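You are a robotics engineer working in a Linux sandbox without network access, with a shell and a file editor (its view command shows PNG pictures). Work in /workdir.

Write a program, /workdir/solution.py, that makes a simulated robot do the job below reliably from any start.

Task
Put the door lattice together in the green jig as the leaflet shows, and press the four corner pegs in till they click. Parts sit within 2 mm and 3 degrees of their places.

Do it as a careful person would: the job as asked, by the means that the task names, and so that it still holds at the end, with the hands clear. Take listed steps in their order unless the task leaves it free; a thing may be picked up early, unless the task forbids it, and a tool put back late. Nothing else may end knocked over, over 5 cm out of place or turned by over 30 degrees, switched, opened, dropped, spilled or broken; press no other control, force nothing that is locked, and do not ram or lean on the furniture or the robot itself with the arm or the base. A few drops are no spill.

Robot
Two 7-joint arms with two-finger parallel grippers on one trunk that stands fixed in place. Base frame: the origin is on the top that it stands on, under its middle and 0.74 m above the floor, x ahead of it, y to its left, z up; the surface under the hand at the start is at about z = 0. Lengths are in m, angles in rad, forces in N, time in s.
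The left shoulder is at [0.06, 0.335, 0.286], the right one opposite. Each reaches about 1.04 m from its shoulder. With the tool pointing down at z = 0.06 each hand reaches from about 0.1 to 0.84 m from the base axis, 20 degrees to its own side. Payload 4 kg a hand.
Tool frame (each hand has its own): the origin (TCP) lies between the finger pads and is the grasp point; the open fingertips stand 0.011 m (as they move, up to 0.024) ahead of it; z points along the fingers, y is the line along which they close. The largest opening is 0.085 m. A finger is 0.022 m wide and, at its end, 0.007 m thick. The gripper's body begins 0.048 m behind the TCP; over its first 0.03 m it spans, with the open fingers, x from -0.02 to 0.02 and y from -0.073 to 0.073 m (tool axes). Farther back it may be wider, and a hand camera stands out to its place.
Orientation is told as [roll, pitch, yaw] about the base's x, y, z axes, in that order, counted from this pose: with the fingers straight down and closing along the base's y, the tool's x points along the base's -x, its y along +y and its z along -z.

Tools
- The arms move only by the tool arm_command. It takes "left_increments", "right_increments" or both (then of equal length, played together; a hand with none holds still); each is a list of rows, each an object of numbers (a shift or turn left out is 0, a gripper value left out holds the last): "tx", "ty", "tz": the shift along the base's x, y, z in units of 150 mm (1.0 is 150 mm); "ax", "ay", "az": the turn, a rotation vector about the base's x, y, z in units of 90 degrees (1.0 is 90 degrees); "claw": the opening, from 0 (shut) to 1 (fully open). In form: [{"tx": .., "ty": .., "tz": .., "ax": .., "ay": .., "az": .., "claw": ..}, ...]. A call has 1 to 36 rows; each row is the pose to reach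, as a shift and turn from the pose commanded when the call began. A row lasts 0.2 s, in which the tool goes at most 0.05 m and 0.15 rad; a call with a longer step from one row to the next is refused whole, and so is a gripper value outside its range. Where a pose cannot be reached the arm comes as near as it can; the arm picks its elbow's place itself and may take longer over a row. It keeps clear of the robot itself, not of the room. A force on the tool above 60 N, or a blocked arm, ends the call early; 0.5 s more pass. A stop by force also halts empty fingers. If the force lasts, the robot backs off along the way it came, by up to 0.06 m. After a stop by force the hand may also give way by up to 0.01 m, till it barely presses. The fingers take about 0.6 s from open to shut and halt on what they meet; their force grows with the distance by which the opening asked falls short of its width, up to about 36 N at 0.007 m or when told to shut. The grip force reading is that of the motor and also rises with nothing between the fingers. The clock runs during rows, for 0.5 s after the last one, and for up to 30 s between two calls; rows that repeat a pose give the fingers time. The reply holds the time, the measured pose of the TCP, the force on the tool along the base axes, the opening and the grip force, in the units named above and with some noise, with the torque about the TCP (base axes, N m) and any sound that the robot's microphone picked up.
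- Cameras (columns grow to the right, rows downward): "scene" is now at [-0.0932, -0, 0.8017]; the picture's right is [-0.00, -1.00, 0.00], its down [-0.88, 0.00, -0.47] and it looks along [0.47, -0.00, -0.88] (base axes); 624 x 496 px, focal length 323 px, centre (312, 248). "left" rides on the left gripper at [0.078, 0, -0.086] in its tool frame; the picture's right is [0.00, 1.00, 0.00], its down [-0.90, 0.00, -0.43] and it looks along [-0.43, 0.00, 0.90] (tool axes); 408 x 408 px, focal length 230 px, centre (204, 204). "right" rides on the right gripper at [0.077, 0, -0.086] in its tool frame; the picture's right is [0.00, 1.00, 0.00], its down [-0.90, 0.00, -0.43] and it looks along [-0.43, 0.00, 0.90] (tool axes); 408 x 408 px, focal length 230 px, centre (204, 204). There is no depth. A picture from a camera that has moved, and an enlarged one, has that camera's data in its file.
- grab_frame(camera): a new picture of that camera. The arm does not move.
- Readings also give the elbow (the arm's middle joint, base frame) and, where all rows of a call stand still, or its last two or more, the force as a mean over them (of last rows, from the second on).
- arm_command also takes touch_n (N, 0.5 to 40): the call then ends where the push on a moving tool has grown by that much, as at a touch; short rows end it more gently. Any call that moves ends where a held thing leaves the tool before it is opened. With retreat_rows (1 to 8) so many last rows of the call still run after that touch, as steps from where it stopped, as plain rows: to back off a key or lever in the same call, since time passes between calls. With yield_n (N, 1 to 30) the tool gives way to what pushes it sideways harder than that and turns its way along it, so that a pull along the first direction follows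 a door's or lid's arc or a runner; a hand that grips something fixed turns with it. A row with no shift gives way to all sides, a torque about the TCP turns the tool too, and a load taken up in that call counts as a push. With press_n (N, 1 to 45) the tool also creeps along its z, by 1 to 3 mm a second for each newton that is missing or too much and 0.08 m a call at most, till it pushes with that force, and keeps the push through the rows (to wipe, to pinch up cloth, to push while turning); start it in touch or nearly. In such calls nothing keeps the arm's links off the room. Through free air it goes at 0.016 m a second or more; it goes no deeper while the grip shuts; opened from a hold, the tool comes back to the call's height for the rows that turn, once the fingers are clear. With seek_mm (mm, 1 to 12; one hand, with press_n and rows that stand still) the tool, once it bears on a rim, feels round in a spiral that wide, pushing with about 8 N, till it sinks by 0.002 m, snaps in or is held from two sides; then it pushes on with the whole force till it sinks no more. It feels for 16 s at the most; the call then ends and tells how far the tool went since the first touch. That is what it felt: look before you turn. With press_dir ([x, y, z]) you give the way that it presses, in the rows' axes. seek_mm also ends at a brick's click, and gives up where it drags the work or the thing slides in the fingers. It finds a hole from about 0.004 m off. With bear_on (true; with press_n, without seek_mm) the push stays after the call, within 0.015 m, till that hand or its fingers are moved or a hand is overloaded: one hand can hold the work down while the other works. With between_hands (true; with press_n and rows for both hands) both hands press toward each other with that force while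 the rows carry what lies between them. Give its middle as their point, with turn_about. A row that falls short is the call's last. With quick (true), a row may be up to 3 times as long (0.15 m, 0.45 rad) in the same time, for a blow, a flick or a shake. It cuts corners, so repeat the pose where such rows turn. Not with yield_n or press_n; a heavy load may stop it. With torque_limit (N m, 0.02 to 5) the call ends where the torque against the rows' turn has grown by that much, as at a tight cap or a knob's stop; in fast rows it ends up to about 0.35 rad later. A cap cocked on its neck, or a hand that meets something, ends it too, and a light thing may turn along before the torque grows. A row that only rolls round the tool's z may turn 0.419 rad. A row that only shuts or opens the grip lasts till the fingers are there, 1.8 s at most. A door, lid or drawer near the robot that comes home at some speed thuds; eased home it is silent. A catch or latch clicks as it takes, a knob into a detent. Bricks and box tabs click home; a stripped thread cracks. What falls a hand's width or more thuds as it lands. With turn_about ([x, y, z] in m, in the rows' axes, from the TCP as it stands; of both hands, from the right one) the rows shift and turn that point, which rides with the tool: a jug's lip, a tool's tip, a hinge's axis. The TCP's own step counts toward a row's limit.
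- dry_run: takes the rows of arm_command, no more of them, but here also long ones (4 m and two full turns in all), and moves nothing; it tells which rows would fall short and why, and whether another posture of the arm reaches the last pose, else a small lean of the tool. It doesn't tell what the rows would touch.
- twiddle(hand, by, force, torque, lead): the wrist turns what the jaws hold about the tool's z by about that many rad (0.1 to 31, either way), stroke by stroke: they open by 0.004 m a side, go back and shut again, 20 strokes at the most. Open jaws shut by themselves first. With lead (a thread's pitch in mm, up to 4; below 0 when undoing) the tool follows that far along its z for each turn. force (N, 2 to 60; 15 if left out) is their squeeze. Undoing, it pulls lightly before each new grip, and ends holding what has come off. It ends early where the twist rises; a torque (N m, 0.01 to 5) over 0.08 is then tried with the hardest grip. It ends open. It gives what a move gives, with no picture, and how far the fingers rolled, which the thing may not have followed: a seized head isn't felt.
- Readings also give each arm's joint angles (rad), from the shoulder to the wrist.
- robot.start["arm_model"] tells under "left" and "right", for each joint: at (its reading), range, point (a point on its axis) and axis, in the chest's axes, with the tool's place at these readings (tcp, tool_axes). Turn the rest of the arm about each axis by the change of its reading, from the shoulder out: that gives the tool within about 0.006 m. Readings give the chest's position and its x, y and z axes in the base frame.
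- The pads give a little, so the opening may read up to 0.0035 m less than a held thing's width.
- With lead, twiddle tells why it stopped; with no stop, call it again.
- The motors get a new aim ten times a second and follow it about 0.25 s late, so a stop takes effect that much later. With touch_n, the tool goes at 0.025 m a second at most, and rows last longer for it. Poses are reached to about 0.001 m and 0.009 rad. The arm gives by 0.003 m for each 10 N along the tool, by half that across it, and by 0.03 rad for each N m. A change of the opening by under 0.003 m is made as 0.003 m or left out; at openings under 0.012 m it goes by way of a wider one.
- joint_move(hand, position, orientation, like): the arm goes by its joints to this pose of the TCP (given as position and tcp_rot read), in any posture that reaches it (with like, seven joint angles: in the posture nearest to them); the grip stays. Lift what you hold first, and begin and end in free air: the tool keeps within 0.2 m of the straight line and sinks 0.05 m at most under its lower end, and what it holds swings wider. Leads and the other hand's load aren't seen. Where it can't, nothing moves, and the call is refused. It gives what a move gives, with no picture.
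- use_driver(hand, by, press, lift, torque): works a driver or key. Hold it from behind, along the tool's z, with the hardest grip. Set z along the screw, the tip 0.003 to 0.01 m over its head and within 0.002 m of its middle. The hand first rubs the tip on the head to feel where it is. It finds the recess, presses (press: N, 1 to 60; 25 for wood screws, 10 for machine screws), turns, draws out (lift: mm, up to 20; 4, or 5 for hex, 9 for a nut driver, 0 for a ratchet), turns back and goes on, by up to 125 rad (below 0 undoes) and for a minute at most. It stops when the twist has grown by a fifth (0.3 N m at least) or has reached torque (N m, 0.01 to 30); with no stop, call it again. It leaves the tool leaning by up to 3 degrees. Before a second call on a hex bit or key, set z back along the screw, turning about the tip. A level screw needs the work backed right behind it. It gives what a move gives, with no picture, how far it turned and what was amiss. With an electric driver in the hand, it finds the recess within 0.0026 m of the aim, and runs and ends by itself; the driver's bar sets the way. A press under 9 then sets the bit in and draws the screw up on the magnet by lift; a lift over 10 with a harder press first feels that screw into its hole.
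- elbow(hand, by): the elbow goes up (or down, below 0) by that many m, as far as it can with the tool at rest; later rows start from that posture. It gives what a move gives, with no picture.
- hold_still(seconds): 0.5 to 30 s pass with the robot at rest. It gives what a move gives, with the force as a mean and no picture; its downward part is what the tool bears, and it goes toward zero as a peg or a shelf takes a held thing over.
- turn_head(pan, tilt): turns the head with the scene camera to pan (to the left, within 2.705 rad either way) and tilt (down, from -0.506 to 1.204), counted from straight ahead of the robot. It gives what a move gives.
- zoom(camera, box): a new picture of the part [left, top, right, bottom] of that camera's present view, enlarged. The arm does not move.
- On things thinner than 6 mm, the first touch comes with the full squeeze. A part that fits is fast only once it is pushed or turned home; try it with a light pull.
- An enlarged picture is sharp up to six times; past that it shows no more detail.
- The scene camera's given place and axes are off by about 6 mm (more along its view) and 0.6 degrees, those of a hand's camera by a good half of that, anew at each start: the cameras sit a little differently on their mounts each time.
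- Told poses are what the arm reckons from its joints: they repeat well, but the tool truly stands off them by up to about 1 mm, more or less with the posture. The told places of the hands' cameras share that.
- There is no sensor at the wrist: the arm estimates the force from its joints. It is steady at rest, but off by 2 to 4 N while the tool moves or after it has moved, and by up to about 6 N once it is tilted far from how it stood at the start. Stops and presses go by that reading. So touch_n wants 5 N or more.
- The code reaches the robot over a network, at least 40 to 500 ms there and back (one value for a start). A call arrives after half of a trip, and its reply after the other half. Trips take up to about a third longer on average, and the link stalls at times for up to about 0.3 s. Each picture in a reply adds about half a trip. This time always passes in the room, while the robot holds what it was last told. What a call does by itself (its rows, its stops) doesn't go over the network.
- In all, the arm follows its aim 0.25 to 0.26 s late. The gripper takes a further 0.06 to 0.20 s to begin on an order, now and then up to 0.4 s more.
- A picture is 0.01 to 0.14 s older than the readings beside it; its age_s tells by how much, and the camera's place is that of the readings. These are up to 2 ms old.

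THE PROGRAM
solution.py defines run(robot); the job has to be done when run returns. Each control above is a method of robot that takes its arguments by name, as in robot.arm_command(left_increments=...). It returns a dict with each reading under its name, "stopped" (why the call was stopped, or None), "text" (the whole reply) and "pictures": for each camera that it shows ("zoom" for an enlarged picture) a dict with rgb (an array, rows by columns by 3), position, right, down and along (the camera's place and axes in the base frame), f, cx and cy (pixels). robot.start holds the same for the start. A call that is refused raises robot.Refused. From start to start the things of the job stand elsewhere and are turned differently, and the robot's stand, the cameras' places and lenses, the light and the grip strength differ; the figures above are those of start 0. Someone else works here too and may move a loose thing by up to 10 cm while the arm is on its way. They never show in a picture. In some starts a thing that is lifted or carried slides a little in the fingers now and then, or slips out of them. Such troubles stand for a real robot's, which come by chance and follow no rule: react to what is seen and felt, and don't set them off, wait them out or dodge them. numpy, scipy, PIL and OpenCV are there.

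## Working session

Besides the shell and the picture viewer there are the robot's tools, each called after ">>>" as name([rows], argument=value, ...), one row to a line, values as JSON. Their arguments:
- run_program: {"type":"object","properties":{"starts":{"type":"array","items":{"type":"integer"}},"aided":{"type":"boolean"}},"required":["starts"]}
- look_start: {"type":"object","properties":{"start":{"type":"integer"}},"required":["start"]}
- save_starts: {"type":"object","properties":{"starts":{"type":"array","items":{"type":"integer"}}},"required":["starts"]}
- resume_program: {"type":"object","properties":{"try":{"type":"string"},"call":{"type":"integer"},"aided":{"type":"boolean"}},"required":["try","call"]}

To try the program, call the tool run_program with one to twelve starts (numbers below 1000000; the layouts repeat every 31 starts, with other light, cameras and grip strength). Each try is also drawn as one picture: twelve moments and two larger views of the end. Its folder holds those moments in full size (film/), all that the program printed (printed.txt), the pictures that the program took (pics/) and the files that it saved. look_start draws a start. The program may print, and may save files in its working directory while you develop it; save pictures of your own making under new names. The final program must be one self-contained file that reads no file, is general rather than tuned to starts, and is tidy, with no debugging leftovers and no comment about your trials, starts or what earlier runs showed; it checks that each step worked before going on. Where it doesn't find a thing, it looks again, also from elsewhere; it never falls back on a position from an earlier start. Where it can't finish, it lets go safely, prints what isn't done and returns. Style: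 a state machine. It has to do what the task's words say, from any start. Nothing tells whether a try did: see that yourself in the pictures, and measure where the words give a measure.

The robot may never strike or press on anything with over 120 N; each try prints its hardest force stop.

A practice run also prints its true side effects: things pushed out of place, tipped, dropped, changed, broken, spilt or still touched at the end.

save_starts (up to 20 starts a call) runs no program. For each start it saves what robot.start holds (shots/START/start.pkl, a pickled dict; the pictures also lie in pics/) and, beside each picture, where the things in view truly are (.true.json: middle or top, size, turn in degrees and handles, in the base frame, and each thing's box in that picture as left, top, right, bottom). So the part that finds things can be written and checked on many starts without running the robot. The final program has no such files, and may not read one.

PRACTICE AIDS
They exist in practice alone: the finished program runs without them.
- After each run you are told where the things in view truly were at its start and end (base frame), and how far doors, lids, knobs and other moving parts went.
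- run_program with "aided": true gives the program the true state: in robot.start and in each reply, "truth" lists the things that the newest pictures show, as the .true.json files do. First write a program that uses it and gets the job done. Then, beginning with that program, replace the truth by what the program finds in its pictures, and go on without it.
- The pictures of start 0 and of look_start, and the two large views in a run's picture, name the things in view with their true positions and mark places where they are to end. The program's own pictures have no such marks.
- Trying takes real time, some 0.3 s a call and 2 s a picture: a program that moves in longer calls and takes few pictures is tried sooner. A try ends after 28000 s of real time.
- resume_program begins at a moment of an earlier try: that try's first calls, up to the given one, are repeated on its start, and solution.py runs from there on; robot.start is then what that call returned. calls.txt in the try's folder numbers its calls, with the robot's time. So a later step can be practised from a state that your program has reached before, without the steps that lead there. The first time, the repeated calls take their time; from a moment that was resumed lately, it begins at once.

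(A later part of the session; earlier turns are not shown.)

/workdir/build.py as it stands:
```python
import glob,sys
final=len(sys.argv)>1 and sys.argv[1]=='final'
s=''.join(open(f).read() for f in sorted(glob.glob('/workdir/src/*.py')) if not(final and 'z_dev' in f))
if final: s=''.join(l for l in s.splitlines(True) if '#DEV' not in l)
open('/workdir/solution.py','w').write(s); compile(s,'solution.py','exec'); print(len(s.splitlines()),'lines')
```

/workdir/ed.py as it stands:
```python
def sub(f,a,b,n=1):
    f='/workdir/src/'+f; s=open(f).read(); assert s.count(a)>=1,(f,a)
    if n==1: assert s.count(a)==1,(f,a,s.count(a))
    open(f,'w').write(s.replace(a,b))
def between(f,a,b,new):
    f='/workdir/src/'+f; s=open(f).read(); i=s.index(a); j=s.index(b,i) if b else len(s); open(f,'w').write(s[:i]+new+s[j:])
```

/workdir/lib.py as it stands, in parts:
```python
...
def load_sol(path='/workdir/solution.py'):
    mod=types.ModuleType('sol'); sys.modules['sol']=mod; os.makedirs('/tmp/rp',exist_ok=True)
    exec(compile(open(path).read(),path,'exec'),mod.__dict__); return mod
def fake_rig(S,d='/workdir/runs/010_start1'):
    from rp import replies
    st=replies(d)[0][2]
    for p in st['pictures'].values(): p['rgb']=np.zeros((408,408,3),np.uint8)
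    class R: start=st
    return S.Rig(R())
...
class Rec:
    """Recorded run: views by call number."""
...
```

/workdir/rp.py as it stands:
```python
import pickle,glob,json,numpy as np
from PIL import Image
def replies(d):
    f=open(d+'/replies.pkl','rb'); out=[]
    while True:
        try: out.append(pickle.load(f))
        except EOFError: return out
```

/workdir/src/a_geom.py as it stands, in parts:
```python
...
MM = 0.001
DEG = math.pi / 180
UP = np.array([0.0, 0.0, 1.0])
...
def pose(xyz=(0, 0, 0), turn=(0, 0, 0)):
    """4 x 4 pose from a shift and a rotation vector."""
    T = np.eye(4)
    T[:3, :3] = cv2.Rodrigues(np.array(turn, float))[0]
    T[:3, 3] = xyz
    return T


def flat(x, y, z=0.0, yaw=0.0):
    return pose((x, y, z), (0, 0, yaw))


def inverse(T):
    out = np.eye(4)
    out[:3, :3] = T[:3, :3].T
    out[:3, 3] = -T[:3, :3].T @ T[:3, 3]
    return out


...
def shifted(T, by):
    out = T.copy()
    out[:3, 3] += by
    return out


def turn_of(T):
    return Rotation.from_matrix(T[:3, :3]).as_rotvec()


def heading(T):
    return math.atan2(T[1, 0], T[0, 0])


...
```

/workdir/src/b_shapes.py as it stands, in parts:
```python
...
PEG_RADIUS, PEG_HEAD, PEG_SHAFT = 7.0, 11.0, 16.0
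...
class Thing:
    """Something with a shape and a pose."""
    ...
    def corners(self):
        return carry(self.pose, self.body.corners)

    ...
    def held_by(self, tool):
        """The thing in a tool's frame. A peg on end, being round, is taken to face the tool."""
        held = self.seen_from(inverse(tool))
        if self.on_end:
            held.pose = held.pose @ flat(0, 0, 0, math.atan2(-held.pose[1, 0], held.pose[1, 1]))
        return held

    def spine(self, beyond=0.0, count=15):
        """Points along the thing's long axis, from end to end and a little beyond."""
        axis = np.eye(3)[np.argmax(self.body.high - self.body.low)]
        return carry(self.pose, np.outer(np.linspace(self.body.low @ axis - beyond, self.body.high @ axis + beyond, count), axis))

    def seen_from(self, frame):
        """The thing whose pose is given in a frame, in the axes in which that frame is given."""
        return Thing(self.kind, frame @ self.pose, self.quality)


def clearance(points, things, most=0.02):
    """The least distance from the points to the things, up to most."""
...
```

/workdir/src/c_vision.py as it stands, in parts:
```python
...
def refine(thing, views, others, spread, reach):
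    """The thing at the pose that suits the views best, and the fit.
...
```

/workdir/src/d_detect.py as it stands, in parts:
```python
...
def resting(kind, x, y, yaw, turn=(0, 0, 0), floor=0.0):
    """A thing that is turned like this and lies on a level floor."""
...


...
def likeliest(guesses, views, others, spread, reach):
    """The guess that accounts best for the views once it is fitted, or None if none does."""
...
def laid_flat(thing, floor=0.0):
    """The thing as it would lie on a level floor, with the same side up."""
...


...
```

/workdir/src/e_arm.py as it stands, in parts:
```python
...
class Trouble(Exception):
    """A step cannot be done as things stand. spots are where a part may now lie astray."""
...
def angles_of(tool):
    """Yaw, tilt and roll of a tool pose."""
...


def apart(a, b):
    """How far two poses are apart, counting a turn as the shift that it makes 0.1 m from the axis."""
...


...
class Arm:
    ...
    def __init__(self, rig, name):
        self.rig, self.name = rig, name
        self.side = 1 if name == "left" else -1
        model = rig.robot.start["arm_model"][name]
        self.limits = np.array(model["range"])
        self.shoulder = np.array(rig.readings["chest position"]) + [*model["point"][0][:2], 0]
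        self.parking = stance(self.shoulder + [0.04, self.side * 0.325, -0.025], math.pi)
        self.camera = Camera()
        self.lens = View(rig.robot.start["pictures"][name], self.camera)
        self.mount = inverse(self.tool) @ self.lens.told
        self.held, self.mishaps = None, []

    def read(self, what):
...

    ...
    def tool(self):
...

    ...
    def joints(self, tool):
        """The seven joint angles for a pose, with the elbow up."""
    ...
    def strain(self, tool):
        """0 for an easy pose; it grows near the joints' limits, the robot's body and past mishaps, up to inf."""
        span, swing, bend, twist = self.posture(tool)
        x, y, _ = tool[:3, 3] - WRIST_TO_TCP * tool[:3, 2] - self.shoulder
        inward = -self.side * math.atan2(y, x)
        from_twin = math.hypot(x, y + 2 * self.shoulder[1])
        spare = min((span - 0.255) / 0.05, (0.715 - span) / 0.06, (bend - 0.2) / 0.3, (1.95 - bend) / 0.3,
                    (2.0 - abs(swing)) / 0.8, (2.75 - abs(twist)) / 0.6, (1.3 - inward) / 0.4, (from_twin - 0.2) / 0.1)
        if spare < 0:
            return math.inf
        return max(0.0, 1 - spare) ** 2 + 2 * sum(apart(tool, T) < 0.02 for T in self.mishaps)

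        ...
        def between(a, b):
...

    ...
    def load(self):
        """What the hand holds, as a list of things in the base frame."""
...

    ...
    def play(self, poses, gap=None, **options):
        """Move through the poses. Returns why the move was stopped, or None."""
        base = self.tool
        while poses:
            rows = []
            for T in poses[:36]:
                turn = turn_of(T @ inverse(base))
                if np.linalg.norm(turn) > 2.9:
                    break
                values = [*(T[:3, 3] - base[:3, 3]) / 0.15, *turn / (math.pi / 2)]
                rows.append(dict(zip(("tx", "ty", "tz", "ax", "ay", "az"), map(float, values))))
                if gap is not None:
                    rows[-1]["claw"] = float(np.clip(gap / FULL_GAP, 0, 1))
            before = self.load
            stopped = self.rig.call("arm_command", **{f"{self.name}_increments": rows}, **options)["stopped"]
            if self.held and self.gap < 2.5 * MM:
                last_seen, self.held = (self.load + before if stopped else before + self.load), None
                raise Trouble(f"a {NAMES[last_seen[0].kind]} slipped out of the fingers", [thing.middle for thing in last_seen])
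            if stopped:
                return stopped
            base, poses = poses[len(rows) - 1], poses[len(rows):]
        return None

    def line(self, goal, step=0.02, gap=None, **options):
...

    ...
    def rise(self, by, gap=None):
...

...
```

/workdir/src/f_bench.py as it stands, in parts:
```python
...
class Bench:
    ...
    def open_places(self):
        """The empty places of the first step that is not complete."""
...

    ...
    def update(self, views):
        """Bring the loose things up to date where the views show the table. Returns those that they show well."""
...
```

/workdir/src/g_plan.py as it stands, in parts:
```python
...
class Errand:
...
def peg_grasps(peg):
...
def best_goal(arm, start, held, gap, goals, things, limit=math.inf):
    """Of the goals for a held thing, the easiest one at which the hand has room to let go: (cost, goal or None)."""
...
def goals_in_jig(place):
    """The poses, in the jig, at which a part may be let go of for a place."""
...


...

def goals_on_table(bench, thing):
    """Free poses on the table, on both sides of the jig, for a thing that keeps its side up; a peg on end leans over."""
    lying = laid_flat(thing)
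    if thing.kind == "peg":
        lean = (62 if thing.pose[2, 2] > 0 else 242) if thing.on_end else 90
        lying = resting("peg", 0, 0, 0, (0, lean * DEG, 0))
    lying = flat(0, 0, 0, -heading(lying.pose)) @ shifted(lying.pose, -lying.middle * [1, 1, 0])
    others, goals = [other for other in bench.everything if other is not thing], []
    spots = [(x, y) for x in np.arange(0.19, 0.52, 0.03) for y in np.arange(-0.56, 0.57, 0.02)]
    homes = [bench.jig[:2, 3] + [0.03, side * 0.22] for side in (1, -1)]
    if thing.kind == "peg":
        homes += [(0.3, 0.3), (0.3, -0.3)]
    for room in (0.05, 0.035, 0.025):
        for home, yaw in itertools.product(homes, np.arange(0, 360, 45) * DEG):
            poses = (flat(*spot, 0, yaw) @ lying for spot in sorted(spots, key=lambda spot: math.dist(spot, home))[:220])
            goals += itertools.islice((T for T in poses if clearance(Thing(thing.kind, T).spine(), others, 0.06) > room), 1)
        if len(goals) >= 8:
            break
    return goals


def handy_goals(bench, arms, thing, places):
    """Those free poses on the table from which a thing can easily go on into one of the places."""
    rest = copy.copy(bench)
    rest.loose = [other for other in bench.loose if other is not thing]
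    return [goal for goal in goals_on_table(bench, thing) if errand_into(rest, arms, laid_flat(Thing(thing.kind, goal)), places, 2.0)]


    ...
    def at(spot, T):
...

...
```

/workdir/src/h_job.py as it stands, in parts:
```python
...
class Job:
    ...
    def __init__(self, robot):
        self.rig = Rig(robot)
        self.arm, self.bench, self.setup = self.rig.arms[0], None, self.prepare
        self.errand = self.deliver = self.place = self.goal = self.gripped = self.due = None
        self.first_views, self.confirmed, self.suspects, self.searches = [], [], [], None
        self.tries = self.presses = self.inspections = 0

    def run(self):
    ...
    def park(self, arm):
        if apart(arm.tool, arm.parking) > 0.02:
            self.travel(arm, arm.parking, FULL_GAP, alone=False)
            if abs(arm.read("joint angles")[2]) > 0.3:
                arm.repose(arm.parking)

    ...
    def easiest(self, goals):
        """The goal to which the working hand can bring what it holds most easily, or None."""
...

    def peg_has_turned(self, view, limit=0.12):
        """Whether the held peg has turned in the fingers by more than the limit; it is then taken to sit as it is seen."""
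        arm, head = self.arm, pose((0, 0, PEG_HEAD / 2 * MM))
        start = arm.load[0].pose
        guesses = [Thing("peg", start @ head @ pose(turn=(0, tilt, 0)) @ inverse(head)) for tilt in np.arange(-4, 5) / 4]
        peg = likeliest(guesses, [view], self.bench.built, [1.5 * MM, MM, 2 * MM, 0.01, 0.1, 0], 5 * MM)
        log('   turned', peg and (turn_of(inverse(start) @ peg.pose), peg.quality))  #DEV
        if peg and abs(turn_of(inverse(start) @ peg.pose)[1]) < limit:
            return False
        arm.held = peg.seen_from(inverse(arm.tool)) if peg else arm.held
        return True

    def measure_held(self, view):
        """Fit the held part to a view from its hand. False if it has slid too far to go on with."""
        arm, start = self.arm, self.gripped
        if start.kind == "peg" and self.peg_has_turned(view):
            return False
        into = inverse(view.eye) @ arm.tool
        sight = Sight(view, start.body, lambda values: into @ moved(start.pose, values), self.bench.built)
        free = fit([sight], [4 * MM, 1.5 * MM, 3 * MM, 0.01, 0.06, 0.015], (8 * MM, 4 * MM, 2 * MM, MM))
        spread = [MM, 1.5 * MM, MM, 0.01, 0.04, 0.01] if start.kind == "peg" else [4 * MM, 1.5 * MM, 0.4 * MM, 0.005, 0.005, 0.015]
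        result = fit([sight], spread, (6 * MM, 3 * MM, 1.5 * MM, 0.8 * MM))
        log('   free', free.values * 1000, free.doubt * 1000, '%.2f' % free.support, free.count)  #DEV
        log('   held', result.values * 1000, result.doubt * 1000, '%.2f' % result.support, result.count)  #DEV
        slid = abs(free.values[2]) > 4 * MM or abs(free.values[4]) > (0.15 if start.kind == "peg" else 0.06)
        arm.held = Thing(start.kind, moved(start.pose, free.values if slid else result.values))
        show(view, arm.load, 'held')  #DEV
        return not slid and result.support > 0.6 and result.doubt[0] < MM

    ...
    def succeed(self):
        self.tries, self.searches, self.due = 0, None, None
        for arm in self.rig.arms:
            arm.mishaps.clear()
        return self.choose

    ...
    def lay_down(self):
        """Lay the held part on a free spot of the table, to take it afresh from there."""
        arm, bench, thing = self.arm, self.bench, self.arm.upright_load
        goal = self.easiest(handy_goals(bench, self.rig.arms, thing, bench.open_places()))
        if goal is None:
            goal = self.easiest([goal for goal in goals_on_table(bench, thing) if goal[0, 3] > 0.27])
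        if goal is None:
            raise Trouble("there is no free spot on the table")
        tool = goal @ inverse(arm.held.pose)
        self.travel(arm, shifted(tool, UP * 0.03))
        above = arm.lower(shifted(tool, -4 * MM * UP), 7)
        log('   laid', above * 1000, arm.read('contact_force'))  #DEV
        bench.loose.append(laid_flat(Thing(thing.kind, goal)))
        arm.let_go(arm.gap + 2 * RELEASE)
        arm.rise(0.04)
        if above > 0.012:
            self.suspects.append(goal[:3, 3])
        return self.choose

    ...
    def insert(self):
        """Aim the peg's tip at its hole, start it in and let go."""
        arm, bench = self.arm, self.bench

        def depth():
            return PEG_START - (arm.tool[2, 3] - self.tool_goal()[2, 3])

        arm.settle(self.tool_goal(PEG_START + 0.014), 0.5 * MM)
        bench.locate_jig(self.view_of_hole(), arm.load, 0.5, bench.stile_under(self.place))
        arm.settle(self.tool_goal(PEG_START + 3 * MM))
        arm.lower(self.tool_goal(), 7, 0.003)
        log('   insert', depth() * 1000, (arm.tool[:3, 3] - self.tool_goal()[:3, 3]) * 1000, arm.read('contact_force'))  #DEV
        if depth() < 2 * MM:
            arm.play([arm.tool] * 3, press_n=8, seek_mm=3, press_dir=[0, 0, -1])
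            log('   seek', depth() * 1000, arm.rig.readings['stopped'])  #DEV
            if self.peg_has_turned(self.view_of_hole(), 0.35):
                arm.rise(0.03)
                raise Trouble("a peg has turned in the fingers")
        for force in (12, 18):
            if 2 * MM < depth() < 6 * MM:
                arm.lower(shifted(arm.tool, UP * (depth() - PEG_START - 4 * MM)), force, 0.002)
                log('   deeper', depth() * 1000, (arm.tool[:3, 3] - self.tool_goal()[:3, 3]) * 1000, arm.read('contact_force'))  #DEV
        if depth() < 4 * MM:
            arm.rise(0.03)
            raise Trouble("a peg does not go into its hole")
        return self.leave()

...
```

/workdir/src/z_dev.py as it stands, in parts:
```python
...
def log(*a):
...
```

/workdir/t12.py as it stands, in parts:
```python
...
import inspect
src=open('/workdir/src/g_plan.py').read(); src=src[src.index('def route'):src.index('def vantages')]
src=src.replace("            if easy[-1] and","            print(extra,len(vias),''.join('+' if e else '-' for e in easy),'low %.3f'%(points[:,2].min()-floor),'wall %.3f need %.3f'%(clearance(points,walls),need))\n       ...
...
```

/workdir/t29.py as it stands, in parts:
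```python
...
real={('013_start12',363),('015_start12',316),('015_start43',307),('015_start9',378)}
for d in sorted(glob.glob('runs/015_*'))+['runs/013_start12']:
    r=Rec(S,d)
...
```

```bash
cd /workdir && python3 - <<'E'
from lib import *
from rp import replies
np.set_printoptions(precision=3,suppress=True,linewidth=200)
st=replies('runs/015_start9')[0][2]
print(np.array(st['arm_model']['left']['range']).T); print(np.array(st['arm_model']['right']['range']).T)
S=load_sol()
# measured joint 7 against the prediction, where the predicted twist is large
rows=[]
for d in sorted(glob.glob('runs/015_*')):
    R=replies(d); rig=fake_rig(S,d)
    for n,(name,kw,rep) in enumerate(R):
        if name!='arm_command': continue
        rig.readings.update(rep)
        for a in rig.arms:
            if a.name+'_increments' in kw:
                j=a.read('joint angles'); p=a.joints(a.tool)
                if abs(p[6])>2.3 or abs(j[6])>2.6: rows.append((d[-7:],n,a.name,round(p[6],2),j[6],j[2],round(S.angles_of(a.tool)[1]/S.DEG)))
print(len(rows)); last=None
for r in rows:
    if last is None or r[0]!=last[0] or r[1]-last[1]>6: print(r)
    last=r
E
```

```text
[[-3.054 -2.199 -3.054  0.035 -3.054 -2.042 -3.054]
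 [ 3.054  2.199  3.054  2.531  3.054  2.042  3.054]]
[[-3.054 -2.199 -3.054  0.035 -3.054 -2.042 -3.054]
 [ 3.054  2.199  3.054  2.531  3.054  2.042  3.054]]
297
('start12', 315, 'right', 2.45, 1.7, -1.403, 68)
('start12', 329, 'right', 2.46, 2.042, -0.862, 67)
('start12', 355, 'right', 2.43, 1.203, -1.234, 56)
('start12', 385, 'left', 2.58, 2.103, -0.841, 67)
('start12', 423, 'left', 2.63, 2.154, -0.85, 68)
('start12', 441, 'left', -2.45, -2.494, 0.492, -10)
('start34', 312, 'right', 2.45, 1.946, -1.005, 67)
('start34', 336, 'right', 2.46, 1.81, -1.084, 67)
('start34', 363, 'right', 2.59, 1.929, -1.059, 62)
('start34', 394, 'left', 2.34, 2.044, -0.677, 9)
('start34', 425, 'left', -2.51, -2.555, 0.463, -10)
('start40', 118, 'right', -2.72, -2.789, -0.157, -10)
('start40', 167, 'right', -2.68, -2.566, 0.215, -10)
('start40', 244, 'right', 2.37, 2.162, -0.284, -1)
('start40', 356, 'right', 2.34, 1.888, -1.133, 68)
('start40', 389, 'right', 2.45, 1.047, -1.351, 58)
('start40', 430, 'right', -2.36, -2.131, 0.634, 10)
('start40', 440, 'right', -2.61, -2.4, 0.428, 67)
('start40', 454, 'right', -2.6, -2.405, 0.407, 68)
('start43', 306, 'right', 2.45, 1.765, -1.311, 67)
('start43', 320, 'right', 2.52, 1.361, -1.408, 56)
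('start43', 348, 'right', 2.38, 0.665, -1.435, 53)
('start43', 394, 'left', 2.57, 2.075, -0.878, 68)
('start43', 403, 'right', -2.54, -2.445, 0.209, -10)
('start43', 410, 'right', -2.59, -2.255, 0.642, 67)
('start43', 451, 'left', 2.62, 2.246, -0.703, 67)
('start43', 470, 'left', -2.61, -2.135, 1.079, -10)
('start44', 228, 'right', 2.74, 1.904, 1.285, 25)
('_start5', 203, 'right', 2.36, 1.885, -1.36, 25)
('_start5', 380, 'right', 2.46, 1.957, -1.007, 67)
('_start5', 407, 'right', 2.44, 1.873, -1.019, 67)
('_start5', 447, 'right', -2.6, -2.128, 0.855, 67)
('_start5', 486, 'left', 2.62, 2.381, -0.476, 68)
('_start5', 502, 'left', -2.47, -2.681, 1.028, -10)
('_start7', 303, 'right', 2.44, 1.946, -1.007, 67)
('_start7', 332, 'right', 2.45, 1.763, -1.127, 67)
('_start7', 361, 'right', -2.59, -2.361, 0.471, 67)
('_start7', 388, 'left', 2.63, 1.977, -1.114, 67)
('_start7', 409, 'left', -2.57, -2.405, 0.442, -10)
('_start9', 106, 'right', -2.36, -2.473, -0.251, 10)
('_start9', 127, 'right', -2.73, -2.723, 0.003, -10)
('_start9', 195, 'right', -2.69, -2.649, 0.066, -10)
('_start9', 377, 'right', 2.33, 1.782, -1.358, 67)
('_start9', 409, 'right', 2.41, 1.157, -1.365, 48)
('_start9', 454, 'right', 2.49, 1.403, -1.395, 68)
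('_start9', 496, 'right', -2.6, -2.393, 0.426, 67)
('_start9', 553, 'right', 2.41, 2.431, 0.218, 10)
('_start9', 572, 'right', 2.58, 2.601, 1.189, 25)
('_start9', 584, 'left', 2.58, 2.592, 0.286, 25)
('_start9', 594, 'right', 2.39, 2.286, -0.508, 25)
('_start9', 604, 'left', 2.39, 2.316, -0.398, 25)
('_start9', 659, 'right', 2.44, 2.471, 0.058, 25)
```

```bash
cd /workdir && cat > e1.py <<'E'
from ed import *
between('h_job.py','    def peg_has_turned(','    def measure_held(','''    def peg_has_turned(self, view, limit=0.06):
        """Whether the held peg has turned in the fingers by more than the limit; it is then taken to sit as it is seen."""
        arm, head, leeway = self.arm, pose((0, 0, PEG_HEAD / 2 * MM)), ([1.5 * MM, MM, 2 * MM, 0.01, 0.1, 0], 5 * MM)
        start = arm.load[0].pose
        peg, _ = refine(arm.load[0], [view], self.bench.built, *leeway)
        log('   turned', (turn_of(inverse(start) @ peg.pose), peg.quality))  #DEV
        if peg.quality > 0.6 and abs(turn_of(inverse(start) @ peg.pose)[1]) < limit:
            return False
        guesses = [Thing("peg", start @ head @ pose(turn=(0, tilt, 0)) @ inverse(head)) for tilt in np.arange(-4, 5) / 4]
        peg = likeliest(guesses, [view], self.bench.built, *leeway)
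        arm.held = peg.seen_from(inverse(arm.tool)) if peg else arm.held
        return True

''')
sub('h_job.py','''        self.first_views, self.confirmed, self.suspects, self.searches = [], [], [], None
''','''        self.first_views, self.confirmed, self.suspects, self.searches = [], [], [], None
        self.laid, self.missed = [], []
''')
sub('h_job.py','''        self.tries, self.searches, self.due = 0, None, None
''','''        self.tries, self.searches, self.due, self.laid = 0, None, None, []
''')
sub('h_job.py','''        goal = self.easiest(handy_goals(bench, self.rig.arms, thing, bench.open_places()))
        if goal is None:
            goal = self.easiest([goal for goal in goals_on_table(bench, thing) if goal[0, 3] > 0.27])
        if goal is None:
            raise Trouble("there is no free spot on the table")
''','''        goal = self.easiest(handy_goals(bench, self.rig.arms, thing, bench.open_places()))
        if goal is None:
            goal = self.easiest([goal for goal in goals_on_table(bench, thing)
                                 if goal[0, 3] > 0.27 and all(apart(goal, earlier) > 0.03 for earlier in self.laid)])
        if goal is None:
            goal = self.easiest(free_poses(bench, thing, shifted(thing.pose, UP * (5 * MM - thing.corners[:, 2].min()))))
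        if goal is None:
            raise Trouble("there is no free spot on the table")
        self.laid.append(goal)
''')
between('g_plan.py','def goals_on_table(','def handy_goals(','''def free_poses(bench, thing, lying):
    """Poses for a thing on free spots of the table, on both sides of the jig, turned in steps from the pose given."""
    lying = flat(0, 0, 0, -heading(lying)) @ shifted(lying, -lying[:3, 3] * [1, 1, 0])
    others, goals = [other for other in bench.everything if other is not thing], []
    spots = [(x, y) for x in np.arange(0.19, 0.52, 0.03) for y in np.arange(-0.56, 0.57, 0.02)]
    homes = [bench.jig[:2, 3] + [0.03, side * 0.22] for side in (1, -1)]
    if thing.kind == "peg":
        homes += [(0.3, 0.3), (0.3, -0.3)]
    for room in (0.05, 0.035, 0.025):
        for home, yaw in itertools.product(homes, np.arange(0, 360, 45) * DEG):
            poses = (flat(*spot, 0, yaw) @ lying for spot in sorted(spots, key=lambda spot: math.dist(spot, home))[:220])
            goals += itertools.islice((T for T in poses if clearance(Thing(thing.kind, T).spine(), others, 0.06) > room), 1)
        if len(goals) >= 8:
            break
    return goals


def goals_on_table(bench, thing):
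    """Free poses on the table for a thing that keeps its side up; a peg on end leans over."""
    if thing.kind != "peg":
        return free_poses(bench, thing, laid_flat(thing).pose)
    lean = (62 if thing.pose[2, 2] > 0 else 242) if thing.on_end else 90
    return free_poses(bench, thing, resting("peg", 0, 0, 0, (0, lean * DEG, 0)).pose)


''')
sub('h_job.py','''        """Aim the peg's tip at its hole, start it in and let go."""''','''        """Aim the peg's tip at its hole, start it in and let go. Feel for a hole that has been missed before."""''')
sub('h_job.py','''        if depth() < 2 * MM:
            arm.play''','''        if depth() < 2 * MM and self.place in self.missed:
            arm.play''')
sub('h_job.py','''        if depth() < 4 * MM:
            arm.rise(0.03)
''','''        if depth() < 4 * MM:
            self.missed.append(self.place)
            arm.rise(0.03)
''')
sub('e_arm.py','''        from_twin = math.hypot(x, y + 2 * self.shoulder[1])
''','''        from_twin = math.hypot(x, y + 2 * self.shoulder[1])
        # The more the hand is tilted, the more of the last joint's turn the elbow can take over.
        most_twist = 3.0 + 0.25 * tool[2, 2]
''')
sub('e_arm.py','(2.75 - abs(twist)) / 0.6','(most_twist - abs(twist)) / 0.6')
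E
python3 e1.py && python3 build.py && cat > t24.py <<'E'
from lib import *
S=load_sol(); S.log=lambda *a:None; np.set_printoptions(precision=2,suppress=True,linewidth=200)
r=Rec(S,'runs/012_start9'); b=r.at(9999); arms=r.rig.arms; leaf=b.walls[-1]
peg=S.resting('peg',.45,-.36,0,(0,np.pi/2,0))
for jx in (.25,.3,.35,.4):
 for jy in (0,.05,.1,.15):
  b.jig=S.flat(jx,jy,0,np.pi/2); leaf.pose[:2,3]=[max(.57,jx+.2),jy+.05]; line=[]
  for place in b.steps[5]:
    b.filled=[p for s in b.steps for p in s if p is not place]; b.loose=[]; out=[]
    g=list(S.peg_grasps(peg))[0]; h=peg.held_by(g.tool)
    cs=[S.best_goal(a,g.tool,h,g.width,[b.jig@x for x in S.goals_in_jig(place)],b.everything)[0] for a in arms]
    line.append('%.1f/%.1f'%tuple(cs))
  print(jx,jy,line)
E
python3 t24.py
```

```text
2254 lines
0.25 0 ['0.9/0.4', 'inf/0.4', '0.4/0.9', '0.5/inf']
0.25 0.05 ['1.0/0.2', 'inf/0.3', '0.6/0.8', '0.7/1.0']
0.25 0.1 ['inf/0.2', 'inf/0.2', '0.7/0.6', '0.9/1.0']
0.25 0.15 ['inf/0.1', 'inf/0.1', '0.9/0.4', '1.0/0.8']
0.3 0 ['0.7/0.6', 'inf/0.4', '0.4/0.7', '0.5/inf']
0.3 0.05 ['0.8/0.4', 'inf/0.2', '0.5/0.6', '0.6/1.0']
0.3 0.1 ['0.9/0.3', 'inf/0.2', '0.6/0.4', '0.8/1.0']
0.3 0.15 ['1.0/0.2', 'inf/0.2', '0.7/0.3', '0.9/0.7']
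0.35 0 ['0.5/0.6', 'inf/0.4', '0.6/0.5', '0.4/inf']
0.35 0.05 ['0.6/0.4', 'inf/0.2', '0.7/0.4', '0.5/1.0']
0.35 0.1 ['0.7/0.3', 'inf/0.2', '0.7/0.3', '0.7/0.8']
0.35 0.15 ['0.7/0.3', 'inf/0.1', '0.6/0.2', '0.9/0.6']
0.4 0 ['0.4/0.3', '1.0/0.3', '0.4/0.4', '0.3/1.0']
0.4 0.05 ['0.4/0.2', 'inf/0.2', '0.4/0.3', '0.4/0.9']
0.4 0.1 ['0.5/0.2', 'inf/0.1', '0.5/0.2', '0.6/0.7']
0.4 0.15 ['0.5/0.2', 'inf/0.1', '0.4/0.2', '0.8/0.5']
```

>>> run_program(starts=[9,40,44,13,33,39,46,41], aided=true)

```text
start 9: the program ran to its end; ended at 1491 s after 668 calls; force stops 0; side effects: none; picture: runs/016_start9/film.png
truly, at the start (base frame, m): 
truly, at the end (base frame, m): long frame rail middle [0.212, 0.1, 0.021], turned -90.0 degrees; long frame rail middle [0.388, 0.1, 0.021], turned -90.0 degrees; long lattice bar middle [0.3, 0.1, 0.021], turned 90.0 degrees; long lattice bar middle [0.256, 0.1, 0.021], turned -90.0 degrees; long lattice bar middle [0.344, 0.1, 0.021], turned -90.0 degrees; short frame stile middle [0.3, 0.218, 0.021], turned -180.0 degrees; short frame stile middle [0.3, -0.018, 0.021], turned 0.0 degrees; short lattice bar middle [0.3, 0.172, 0.021], turned 0.0 degrees; short lattice bar middle [0.3, 0.028, 0.021], turned 0.0 degrees; short lattice bar middle [0.3, 0.124, 0.021], turned 0.0 degrees; short lattice bar middle [0.3, 0.076, 0.021], turned -180.0 degrees; corner peg middle [0.212, 0.218, 0.028], turned -20.0 degrees; corner peg middle [0.388, -0.018, 0.028], turned -30.0 degrees; corner peg middle [0.212, -0.018, 0.028], turned -38.0 degrees; corner peg middle [0.388, 0.219, 0.028], turned -97.0 degrees
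Setback: a short lattice bar slipped out of the fingers
Setback: a long lattice bar slipped out of the fingers
Setback: a long lattice bar does not lie as it seemed to
The lattice is together and its pegs are home.

start 40: the program ran to its end; ended at 1188 s after 555 calls; force stops 0; side effects: none; picture: runs/016_start40/film.png
truly, at the start (base frame, m): 
truly, at the end (base frame, m): long frame rail middle [0.212, 0.1, 0.021], turned -90.0 degrees; long frame rail middle [0.388, 0.1, 0.021], turned -90.0 degrees; long lattice bar middle [0.3, 0.1, 0.021], turned 90.0 degrees; long lattice bar middle [0.256, 0.1, 0.021], turned -90.0 degrees; long lattice bar middle [0.344, 0.1, 0.021], turned -90.0 degrees; short frame stile middle [0.3, 0.218, 0.021], turned -180.0 degrees; short frame stile middle [0.3, -0.018, 0.021], turned 0.0 degrees; short lattice bar middle [0.3, 0.172, 0.021], turned 0.0 degrees; short lattice bar middle [0.3, 0.028, 0.021], turned 0.0 degrees; short lattice bar middle [0.3, 0.124, 0.021], turned 0.0 degrees; short lattice bar middle [0.3, 0.076, 0.021], turned -180.0 degrees; corner peg middle [0.212, 0.218, 0.028], turned -20.0 degrees; corner peg middle [0.388, -0.018, 0.028], turned -29.0 degrees; corner peg middle [0.212, -0.018, 0.028], turned -15.0 degrees; corner peg middle [0.388, 0.219, 0.027], turned -72.0 degrees
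Setback: a short lattice bar slipped out of the fingers
The lattice is together and its pegs are home.

start 44: the program ran to its end; ended at 1182 s after 584 calls; force stops 0; side effects: none; picture: runs/016_start44/film.png
truly, at the start (base frame, m): 
truly, at the end (base frame, m): long frame rail middle [0.438, 0.05, 0.021], turned -90.0 degrees; long frame rail middle [0.262, 0.05, 0.021], turned -90.0 degrees; long lattice bar middle [0.35, 0.05, 0.021], turned -90.0 degrees; long lattice bar middle [0.394, 0.051, 0.021], turned -90.0 degrees; long lattice bar middle [0.306, 0.051, 0.021], turned -90.0 degrees; short frame stile middle [0.35, -0.068, 0.021], turned 0.0 degrees; short frame stile middle [0.35, 0.169, 0.021], turned 0.0 degrees; short lattice bar middle [0.35, 0.123, 0.021], turned 0.0 degrees; short lattice bar middle [0.35, 0.075, 0.021], turned 0.0 degrees; short lattice bar middle [0.35, 0.027, 0.021], turned 0.0 degrees; short lattice bar middle [0.35, -0.021, 0.021], turned 0.0 degrees; corner peg middle [0.262, -0.068, 0.028], turned -6.0 degrees; corner peg middle [0.438, -0.068, 0.028], turned -97.0 degrees; corner peg middle [0.438, 0.169, 0.028], turned 108.0 degrees; corner peg middle [0.262, 0.169, 0.028], turned -19.0 degrees
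Setback: a short frame stile slipped out of the fingers
Setback: a short frame stile slipped out of the fingers
Setback: a corner peg slipped out of the fingers
Setback: a corner peg slipped out of the fingers
The lattice is together and its pegs are home.

start 13: the program ran to its end; ended at 789 s after 450 calls; force stops 0; side effects: none; picture: runs/016_start13/film.png
truly, at the start (base frame, m): 
truly, at the end (base frame, m): 
The lattice is together and its pegs are home.

start 33: the program ran to its end; ended at 928 s after 470 calls; force stops 0; side effects: none; picture: runs/016_start33/film.png
truly, at the start (base frame, m): 
truly, at the end (base frame, m): long frame rail middle [0.262, 0.05, 0.021], turned 90.0 degrees; long frame rail middle [0.438, 0.05, 0.021], turned 90.0 degrees; long lattice bar middle [0.35, 0.05, 0.021], turned 90.0 degrees; long lattice bar middle [0.394, 0.05, 0.021], turned -90.0 degrees; long lattice bar middle [0.306, 0.05, 0.021], turned -90.0 degrees; short frame stile middle [0.35, 0.168, 0.021], turned 0.0 degrees; short frame stile middle [0.35, -0.068, 0.021], turned 0.0 degrees; short lattice bar middle [0.35, 0.122, 0.021], turned 0.0 degrees; short lattice bar middle [0.35, -0.022, 0.021], turned 0.0 degrees; short lattice bar middle [0.35, 0.026, 0.021], turned 0.0 degrees; short lattice bar middle [0.35, 0.074, 0.021], turned 180.0 degrees; corner peg middle [0.262, -0.068, 0.028], turned 0.0 degrees; corner peg middle [0.438, 0.168, 0.028], turned -58.0 degrees; corner peg middle [0.438, -0.069, 0.027], turned 58.0 degrees; corner peg middle [0.262, 0.168, 0.028], turned -17.0 degrees
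Setback: the right hand did not get to its pose (no way leads there)
The lattice is together and its pegs are home.

start 39: the program ran to its end; ended at 768 s after 433 calls; force stops 0; side effects: none; picture: runs/016_start39/film.png
truly, at the start (base frame, m): 
truly, at the end (base frame, m): long frame rail middle [0.438, 0.05, 0.021], turned -90.0 degrees; long frame rail middle [0.262, 0.05, 0.021], turned -90.0 degrees; long lattice bar middle [0.35, 0.05, 0.021], turned 90.0 degrees; long lattice bar middle [0.394, 0.05, 0.021], turned -90.0 degrees; long lattice bar middle [0.306, 0.05, 0.021], turned -90.0 degrees; short frame stile middle [0.35, 0.168, 0.021], turned 0.0 degrees; short frame stile middle [0.35, -0.068, 0.021], turned 0.0 degrees; short lattice bar middle [0.35, 0.074, 0.021], turned 0.0 degrees; short lattice bar middle [0.35, 0.026, 0.021], turned 0.0 degrees; short lattice bar middle [0.35, 0.122, 0.021], turned 0.0 degrees; short lattice bar middle [0.35, -0.022, 0.021], turned 0.0 degrees; corner peg middle [0.262, 0.168, 0.028], turned -18.0 degrees; corner peg middle [0.438, 0.168, 0.027], turned -54.0 degrees; corner peg middle [0.262, -0.068, 0.028], turned -4.0 degrees; corner peg middle [0.438, -0.068, 0.028], turned 108.0 degrees
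The lattice is together and its pegs are home.

start 46: the program ran to its end; ended at 796 s after 441 calls; force stops 0; side effects: none; picture: runs/016_start46/film.png
truly, at the start (base frame, m): 
truly, at the end (base frame, m): long frame rail middle [0.438, 0.0, 0.021], turned 90.0 degrees; long frame rail middle [0.262, 0.0, 0.021], turned -90.0 degrees; long lattice bar middle [0.35, 0.0, 0.021], turned 90.0 degrees; long lattice bar middle [0.394, 0.0, 0.021], turned -90.0 degrees; long lattice bar middle [0.306, 0.001, 0.021], turned -90.0 degrees; short frame stile middle [0.349, -0.118, 0.021], turned 0.0 degrees; short frame stile middle [0.35, 0.119, 0.021], turned 0.0 degrees; short lattice bar middle [0.35, -0.024, 0.021], turned 0.0 degrees; short lattice bar middle [0.35, 0.072, 0.021], turned 0.0 degrees; short lattice bar middle [0.35, -0.072, 0.021], turned 180.0 degrees; short lattice bar middle [0.35, 0.024, 0.021], turned 0.0 degrees; corner peg middle [0.438, 0.118, 0.028], turned -59.0 degrees; corner peg middle [0.261, -0.118, 0.027], turned 6.0 degrees; corner peg middle [0.437, -0.118, 0.028], turned 104.0 degrees; corner peg middle [0.262, 0.119, 0.028], turned -21.0 degrees
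Setback: the right hand did not get to its pose (no way leads there)
The lattice is together and its pegs are home.

start 41: the program ran to its end; ended at 929 s after 456 calls; force stops 0; side effects: none; picture: runs/016_start41/film.png
truly, at the start (base frame, m): 
truly, at the end (base frame, m): 
Setback: a long frame rail slipped out of the fingers
Setback: the right hand did not get to its pose (no way leads there)
The lattice is together and its pegs are home.
```

```bash
cd /workdir && for s in 33 46 41; do echo == $s; grep -B7 -A12 "no way leads there)" runs/016_start$s/log.txt | grep -vE "^   (pic|saved|jig|free|held|likeliest)" | cut -c1-190; done
```

```text
== 33
   travel right [ 367.77 -190.14   57.75] [ 85.64 -22.5    0.  ] 8 miss 0.5 None
   pre [ 2.66 -0.07  0.    0.    0.   74.24] [0.08 0.04 0.   0.   0.   4.44] 1.00 97
   down 0.3491908306821889 0.4311852016282465 [0.9, -0.9, -0.5]
   grip 13.700000000000001 32.1 [-0.1, -1.7, -0.2]
STATE carry t 832 tries 2
   travel right [265.2  -88.78  97.43] [-80.21  67.6   -0.39] 0 miss 199.6 no way leads there
TROUBLE the right hand did not get to its pose (no way leads there)
STATE recover t 832 tries 3
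STATE lay_down t 836 tries 3
   travel right [ 379.97 -189.84   58.1 ] [135.  -22.4  -0.4] 12 miss 0.5 None
   call 423 arm_command | stopped in row 8 (right hand): the force on the tool changed by as much as was asked; the commanded pose now lies on the row's line, as far along as the tool got | 
   laid 3.9000025842693513 [0.4, -1.0, 1.6]
STATE choose t 848 tries 3
   errand right pegS(370,-180,7 q1.00) carry [-118.   88.   30.] cost 1.06 open 26 [135.  -22.5   0. ] [-5.08  0.   24.46]
STATE approach t 848 tries 3
   travel right [ 336.36 -174.61  179.24] [135.  10.   0.] 8 miss 1.0 None
   seen pegS(370,-179,7 q0.82)
== 46
   travel right [ 561.13 -282.8    57.66] [ 38.84 -19.     0.  ] 7 miss 0.6 None
   pre [  0.2    0.54   0.     0.     0.   -16.47] [0.08 0.03 0.   0.   0.   3.96] 0.99 98
   down 0.04481419180505167 0.7732401281257977 [-1.2, 1.9, 0.4]
   grip 14.0 37.2 [-1.3, 2.2, 0.5]
STATE carry t 655 tries 1
   travel right [ 265.78 -138.8    96.22] [-80.27  71.44  -0.24] 0 miss 335.5 no way leads there
TROUBLE the right hand did not get to its pose (no way leads there)
STATE recover t 655 tries 2
STATE lay_down t 659 tries 2
   travel right [378.68 210.72  57.7 ] [134.92 -18.56   0.  ] 22 miss 0.6 None
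   call 380 arm_command | stopped in row 8 (right hand): the force on the tool changed by as much as was asked; the commanded pose now lies on the row's line, as far along as the tool got | 
   laid 4.000002371843881 [-0.2, 0.2, 3.3]
STATE choose t 673 tries 2
   errand left pegS(370,220,7 q1.00) carry [-118.   88.   30.] cost 0.36 open 26 [135.  -22.5   0. ] [-5.08  0.   24.46]
STATE approach t 673 tries 2
   travel right [ 100.  -655.3  260.7] [180.   0.   0.] 48 miss 0.8 None
   travel left [366.19 240.82 147.96] [135.  10.   0.] 18 miss 0.5 None
== 41
   travel right [504.92 -26.78  57.66] [ 62.13 -19.    -0.  ] 35 miss 0.8 None
   pre [ -0.65   0.06   0.    -0.    -0.   -68.25] [0.09 0.03 0.   0.   0.   4.27] 1.00 97
   down -0.055184661922710876 0.47239685509234547 [0.2, -1.9, 0.0]
   grip 14.1 41.2 [-0.1, -2.0, -0.8]
STATE carry t 792 tries 1
   travel right [265.1  -89.48  96.1 ] [-80.55  71.32  -0.6 ] 0 miss 255.9 no way leads there
TROUBLE the right hand did not get to its pose (no way leads there)
STATE recover t 792 tries 2
STATE lay_down t 796 tries 2
   travel right [378.99 271.    57.9 ] [134.88 -18.68  -0.23] 17 miss 0.6 None
   call 399 arm_command | stopped in row 8 (right hand): the force on the tool changed by as much as was asked; the commanded pose now lies on the row's line, as far along as the tool got | 
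   laid 3.8000012255653726 [-0.3, -1.6, 1.0]
STATE choose t 810 tries 2
   errand left pegS(370,280,7 q1.00) carry [-118.   88.   30.] cost 0.46 open 26 [135.  -22.5   0. ] [-5.08 -0.   24.46]
STATE approach t 810 tries 2
   travel right [  99.8 -655.2  260.9] [180.   0.   0.] 53 miss 0.6 None
   travel left [365.98 301.   148.27] [135.  10.   0.] 16 miss 0.7 None
```

```bash
cd /workdir && for s in 9 40 44 41; do echo == $s; grep -B6 -A1 "TROUBLE.*slipped" runs/016_start$s/log.txt | grep -vE "^   (pic|saved|jig|free|likeliest)" | cut -c1-170; done; grep -h "measure peg" runs/016_start13/log.txt | tail -4 | cut -c1-150; grep -h "measure peg" runs/016_start41/log.txt | tail -4 | cut -c1-150
```

```text
== 9
   pre [ 0.72  0.23  0.   -0.   -0.   -3.34] [0.12 0.06 0.   0.   0.   0.75] 1.00 237
   down 0.04976388047516628 0.7025343880049726 [-0.4, -0.3, 1.8]
   grip 12.0 25.6 [-0.2, -0.1, 1.4]
STATE carry t 318 tries 1
   call 165 arm_command | stopped in row 8 (right hand): the held thing left the tool; the commanded pose is now the measured one | ["right joints allow a turn about the 
TROUBLE a short lattice bar slipped out of the fingers
STATE recover t 320 tries 2
--
   pre [-1.04  0.38 -0.   -0.    0.   -0.82] [0.92 0.08 0.   0.   0.   1.45] 1.00 89
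   down -0.25023504625041465 1.0515724430430886 [-1.2, -0.6, 0.4]
   grip 12.0 25.8 [-1.5, -0.3, 0.3]
STATE carry t 921 tries 13
   call 465 arm_command | stopped in row 12 (left hand): the held thing left the tool; the commanded pose is now the measured one | ["left joints allow a turn about the t
TROUBLE a long lattice bar slipped out of the fingers
STATE recover t 924 tries 14
== 40
   pre [ 0.9   0.6   0.   -0.   -0.   -0.62] [0.12 0.05 0.   0.   0.   0.7 ] 1.00 238
   down -0.15023674595701642 0.5781544826878571 [-0.7, 0.0, 0.3]
   grip 12.0 26.9 [-0.3, 0.8, -0.4]
STATE carry t 362 tries 1
   call 180 arm_command | stopped in row 5 (right hand): the held thing left the tool; the commanded pose is now the measured one | ["right joints allow a turn about the 
TROUBLE a short lattice bar slipped out of the fingers
STATE recover t 364 tries 2
== 44
   pre [ 0.6   0.06  0.   -0.   -0.   -1.66] [0.1  0.08 0.   0.   0.   1.11] 1.00 166
   down 0.4604474309710289 0.6594798130633124 [-1.0, 1.9, -0.3]
   grip 20.1 43.1 [0.8, -2.4, 0.3]
STATE carry t 188 tries 1
   call 105 arm_command | stopped in row 4 (left hand): the held thing left the tool; the commanded pose is now the measured one | ["left joints allow a turn about the to
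TROUBLE a short frame stile slipped out of the fingers
STATE recover t 189 tries 2
--
   pre [-0.21 -0.36  0.   -0.   -0.   -1.22] [0.11 0.06 0.   0.   0.   0.98] 0.95 200
   down -1.0098463714577206 1.2129371648894 [-0.7, 0.0, 0.4]
   grip 18.0 42.9 [-0.8, 0.3, 0.5]
STATE hand_over t 285 tries 1
   call 154 arm_command | stopped in row 4 (left hand): the held thing left the tool; the commanded pose is now the measured one | ["left joints allow a turn about the to
TROUBLE a short frame stile slipped out of the fingers
STATE recover t 286 tries 2
--
   pre [ 0.87 -0.55  0.    0.   -0.   11.3 ] [0.06 0.04 0.   0.   0.   4.49] 0.99 96
   down 0.06622317580918038 0.5579539946230353 [-1.8, 1.9, 2.7]
   grip 13.899999999999999 42.5 [-1.8, 1.7, 2.9]
STATE carry t 846 tries 1
   call 430 arm_command | stopped in row 25 (left hand): the held thing left the tool; the commanded pose is now the measured one | ["left joints allow a turn about the t
TROUBLE a corner peg slipped out of the fingers
STATE recover t 851 tries 2
--
   pre [-0.31 -1.29 -0.    0.   -0.   82.49] [0.08 0.04 0.   0.   0.   4.27] 1.00 97
   down -0.05080636578013928 0.5968951551726054 [0.9, -0.5, 1.6]
   grip 13.899999999999999 42.4 [0.9, -0.5, 1.8]
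STATE carry t 921 tries 3
   call 463 arm_command | stopped in row 15 (right hand): the held thing left the tool; the commanded pose is now the measured one | ["right joints allow a turn about the
TROUBLE a corner peg slipped out of the fingers
STATE recover t 925 tries 4
== 41
   held [-0.61 -0.44 -0.21 -0.01  3.2   0.18] [0.35 0.06 0.25 4.81 3.52 1.76] 0.99 134
STATE seat t 138 tries 1
   call 61 arm_command | stopped in row 5 (left hand): the held thing left the tool; the commanded pose is now the measured one | ["left joints allow a turn about the too
TROUBLE a long frame rail slipped out of the fingers
STATE recover t 140 tries 2
   measure peg [118.  88.  30.] [ 0.06 -0.09 -1.47  0.24 -0.23 -1.47] [ 0.34  0.29  1.09 27.47 28.93  0.  ] 0.93 27
   measure peg [-118.  -88.   30.] [-0.    0.02 -0.15 -0.    0.03 -0.15] [ 0.31  0.31  0.59 29.   28.98  0.  ] 0.93 45
   measure peg [118. -88.  30.] [ 0.1  -0.1   0.08  0.38 -0.23  0.08] [ 0.28  0.3   0.56 29.01 28.22  0.  ] 0.94 35
   measure peg [-118.   88.   30.] [0.04 0.04 0.12 0.09 0.22 0.12] [ 0.32  0.27  0.77 28.09 28.92  0.  ] 0.94 33
   measure peg [118.  88.  30.] [0.   0.09 0.78 0.18 0.28 0.78] [ 0.27  0.25  0.67 27.39 28.26  0.  ] 0.83 46
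   measure peg [118. -88.  30.] [ 0.2  -0.   -0.09  0.44  0.01 -0.1 ] [ 0.27  0.27  0.5  28.61 28.36  0.  ] 0.88 48
   measure peg [-118.  -88.   30.] [-0.01 -0.15  0.35  0.01 -0.29  0.35] [ 0.26  0.23  0.55 26.51 27.86  0.  ] 0.94 52
   measure peg [-118.   88.   30.] [-0.07  0.   -0.16 -0.12 -0.01 -0.16] [ 0.29  0.29  0.53 28.91 28.81  0.  ] 0.97 34
```

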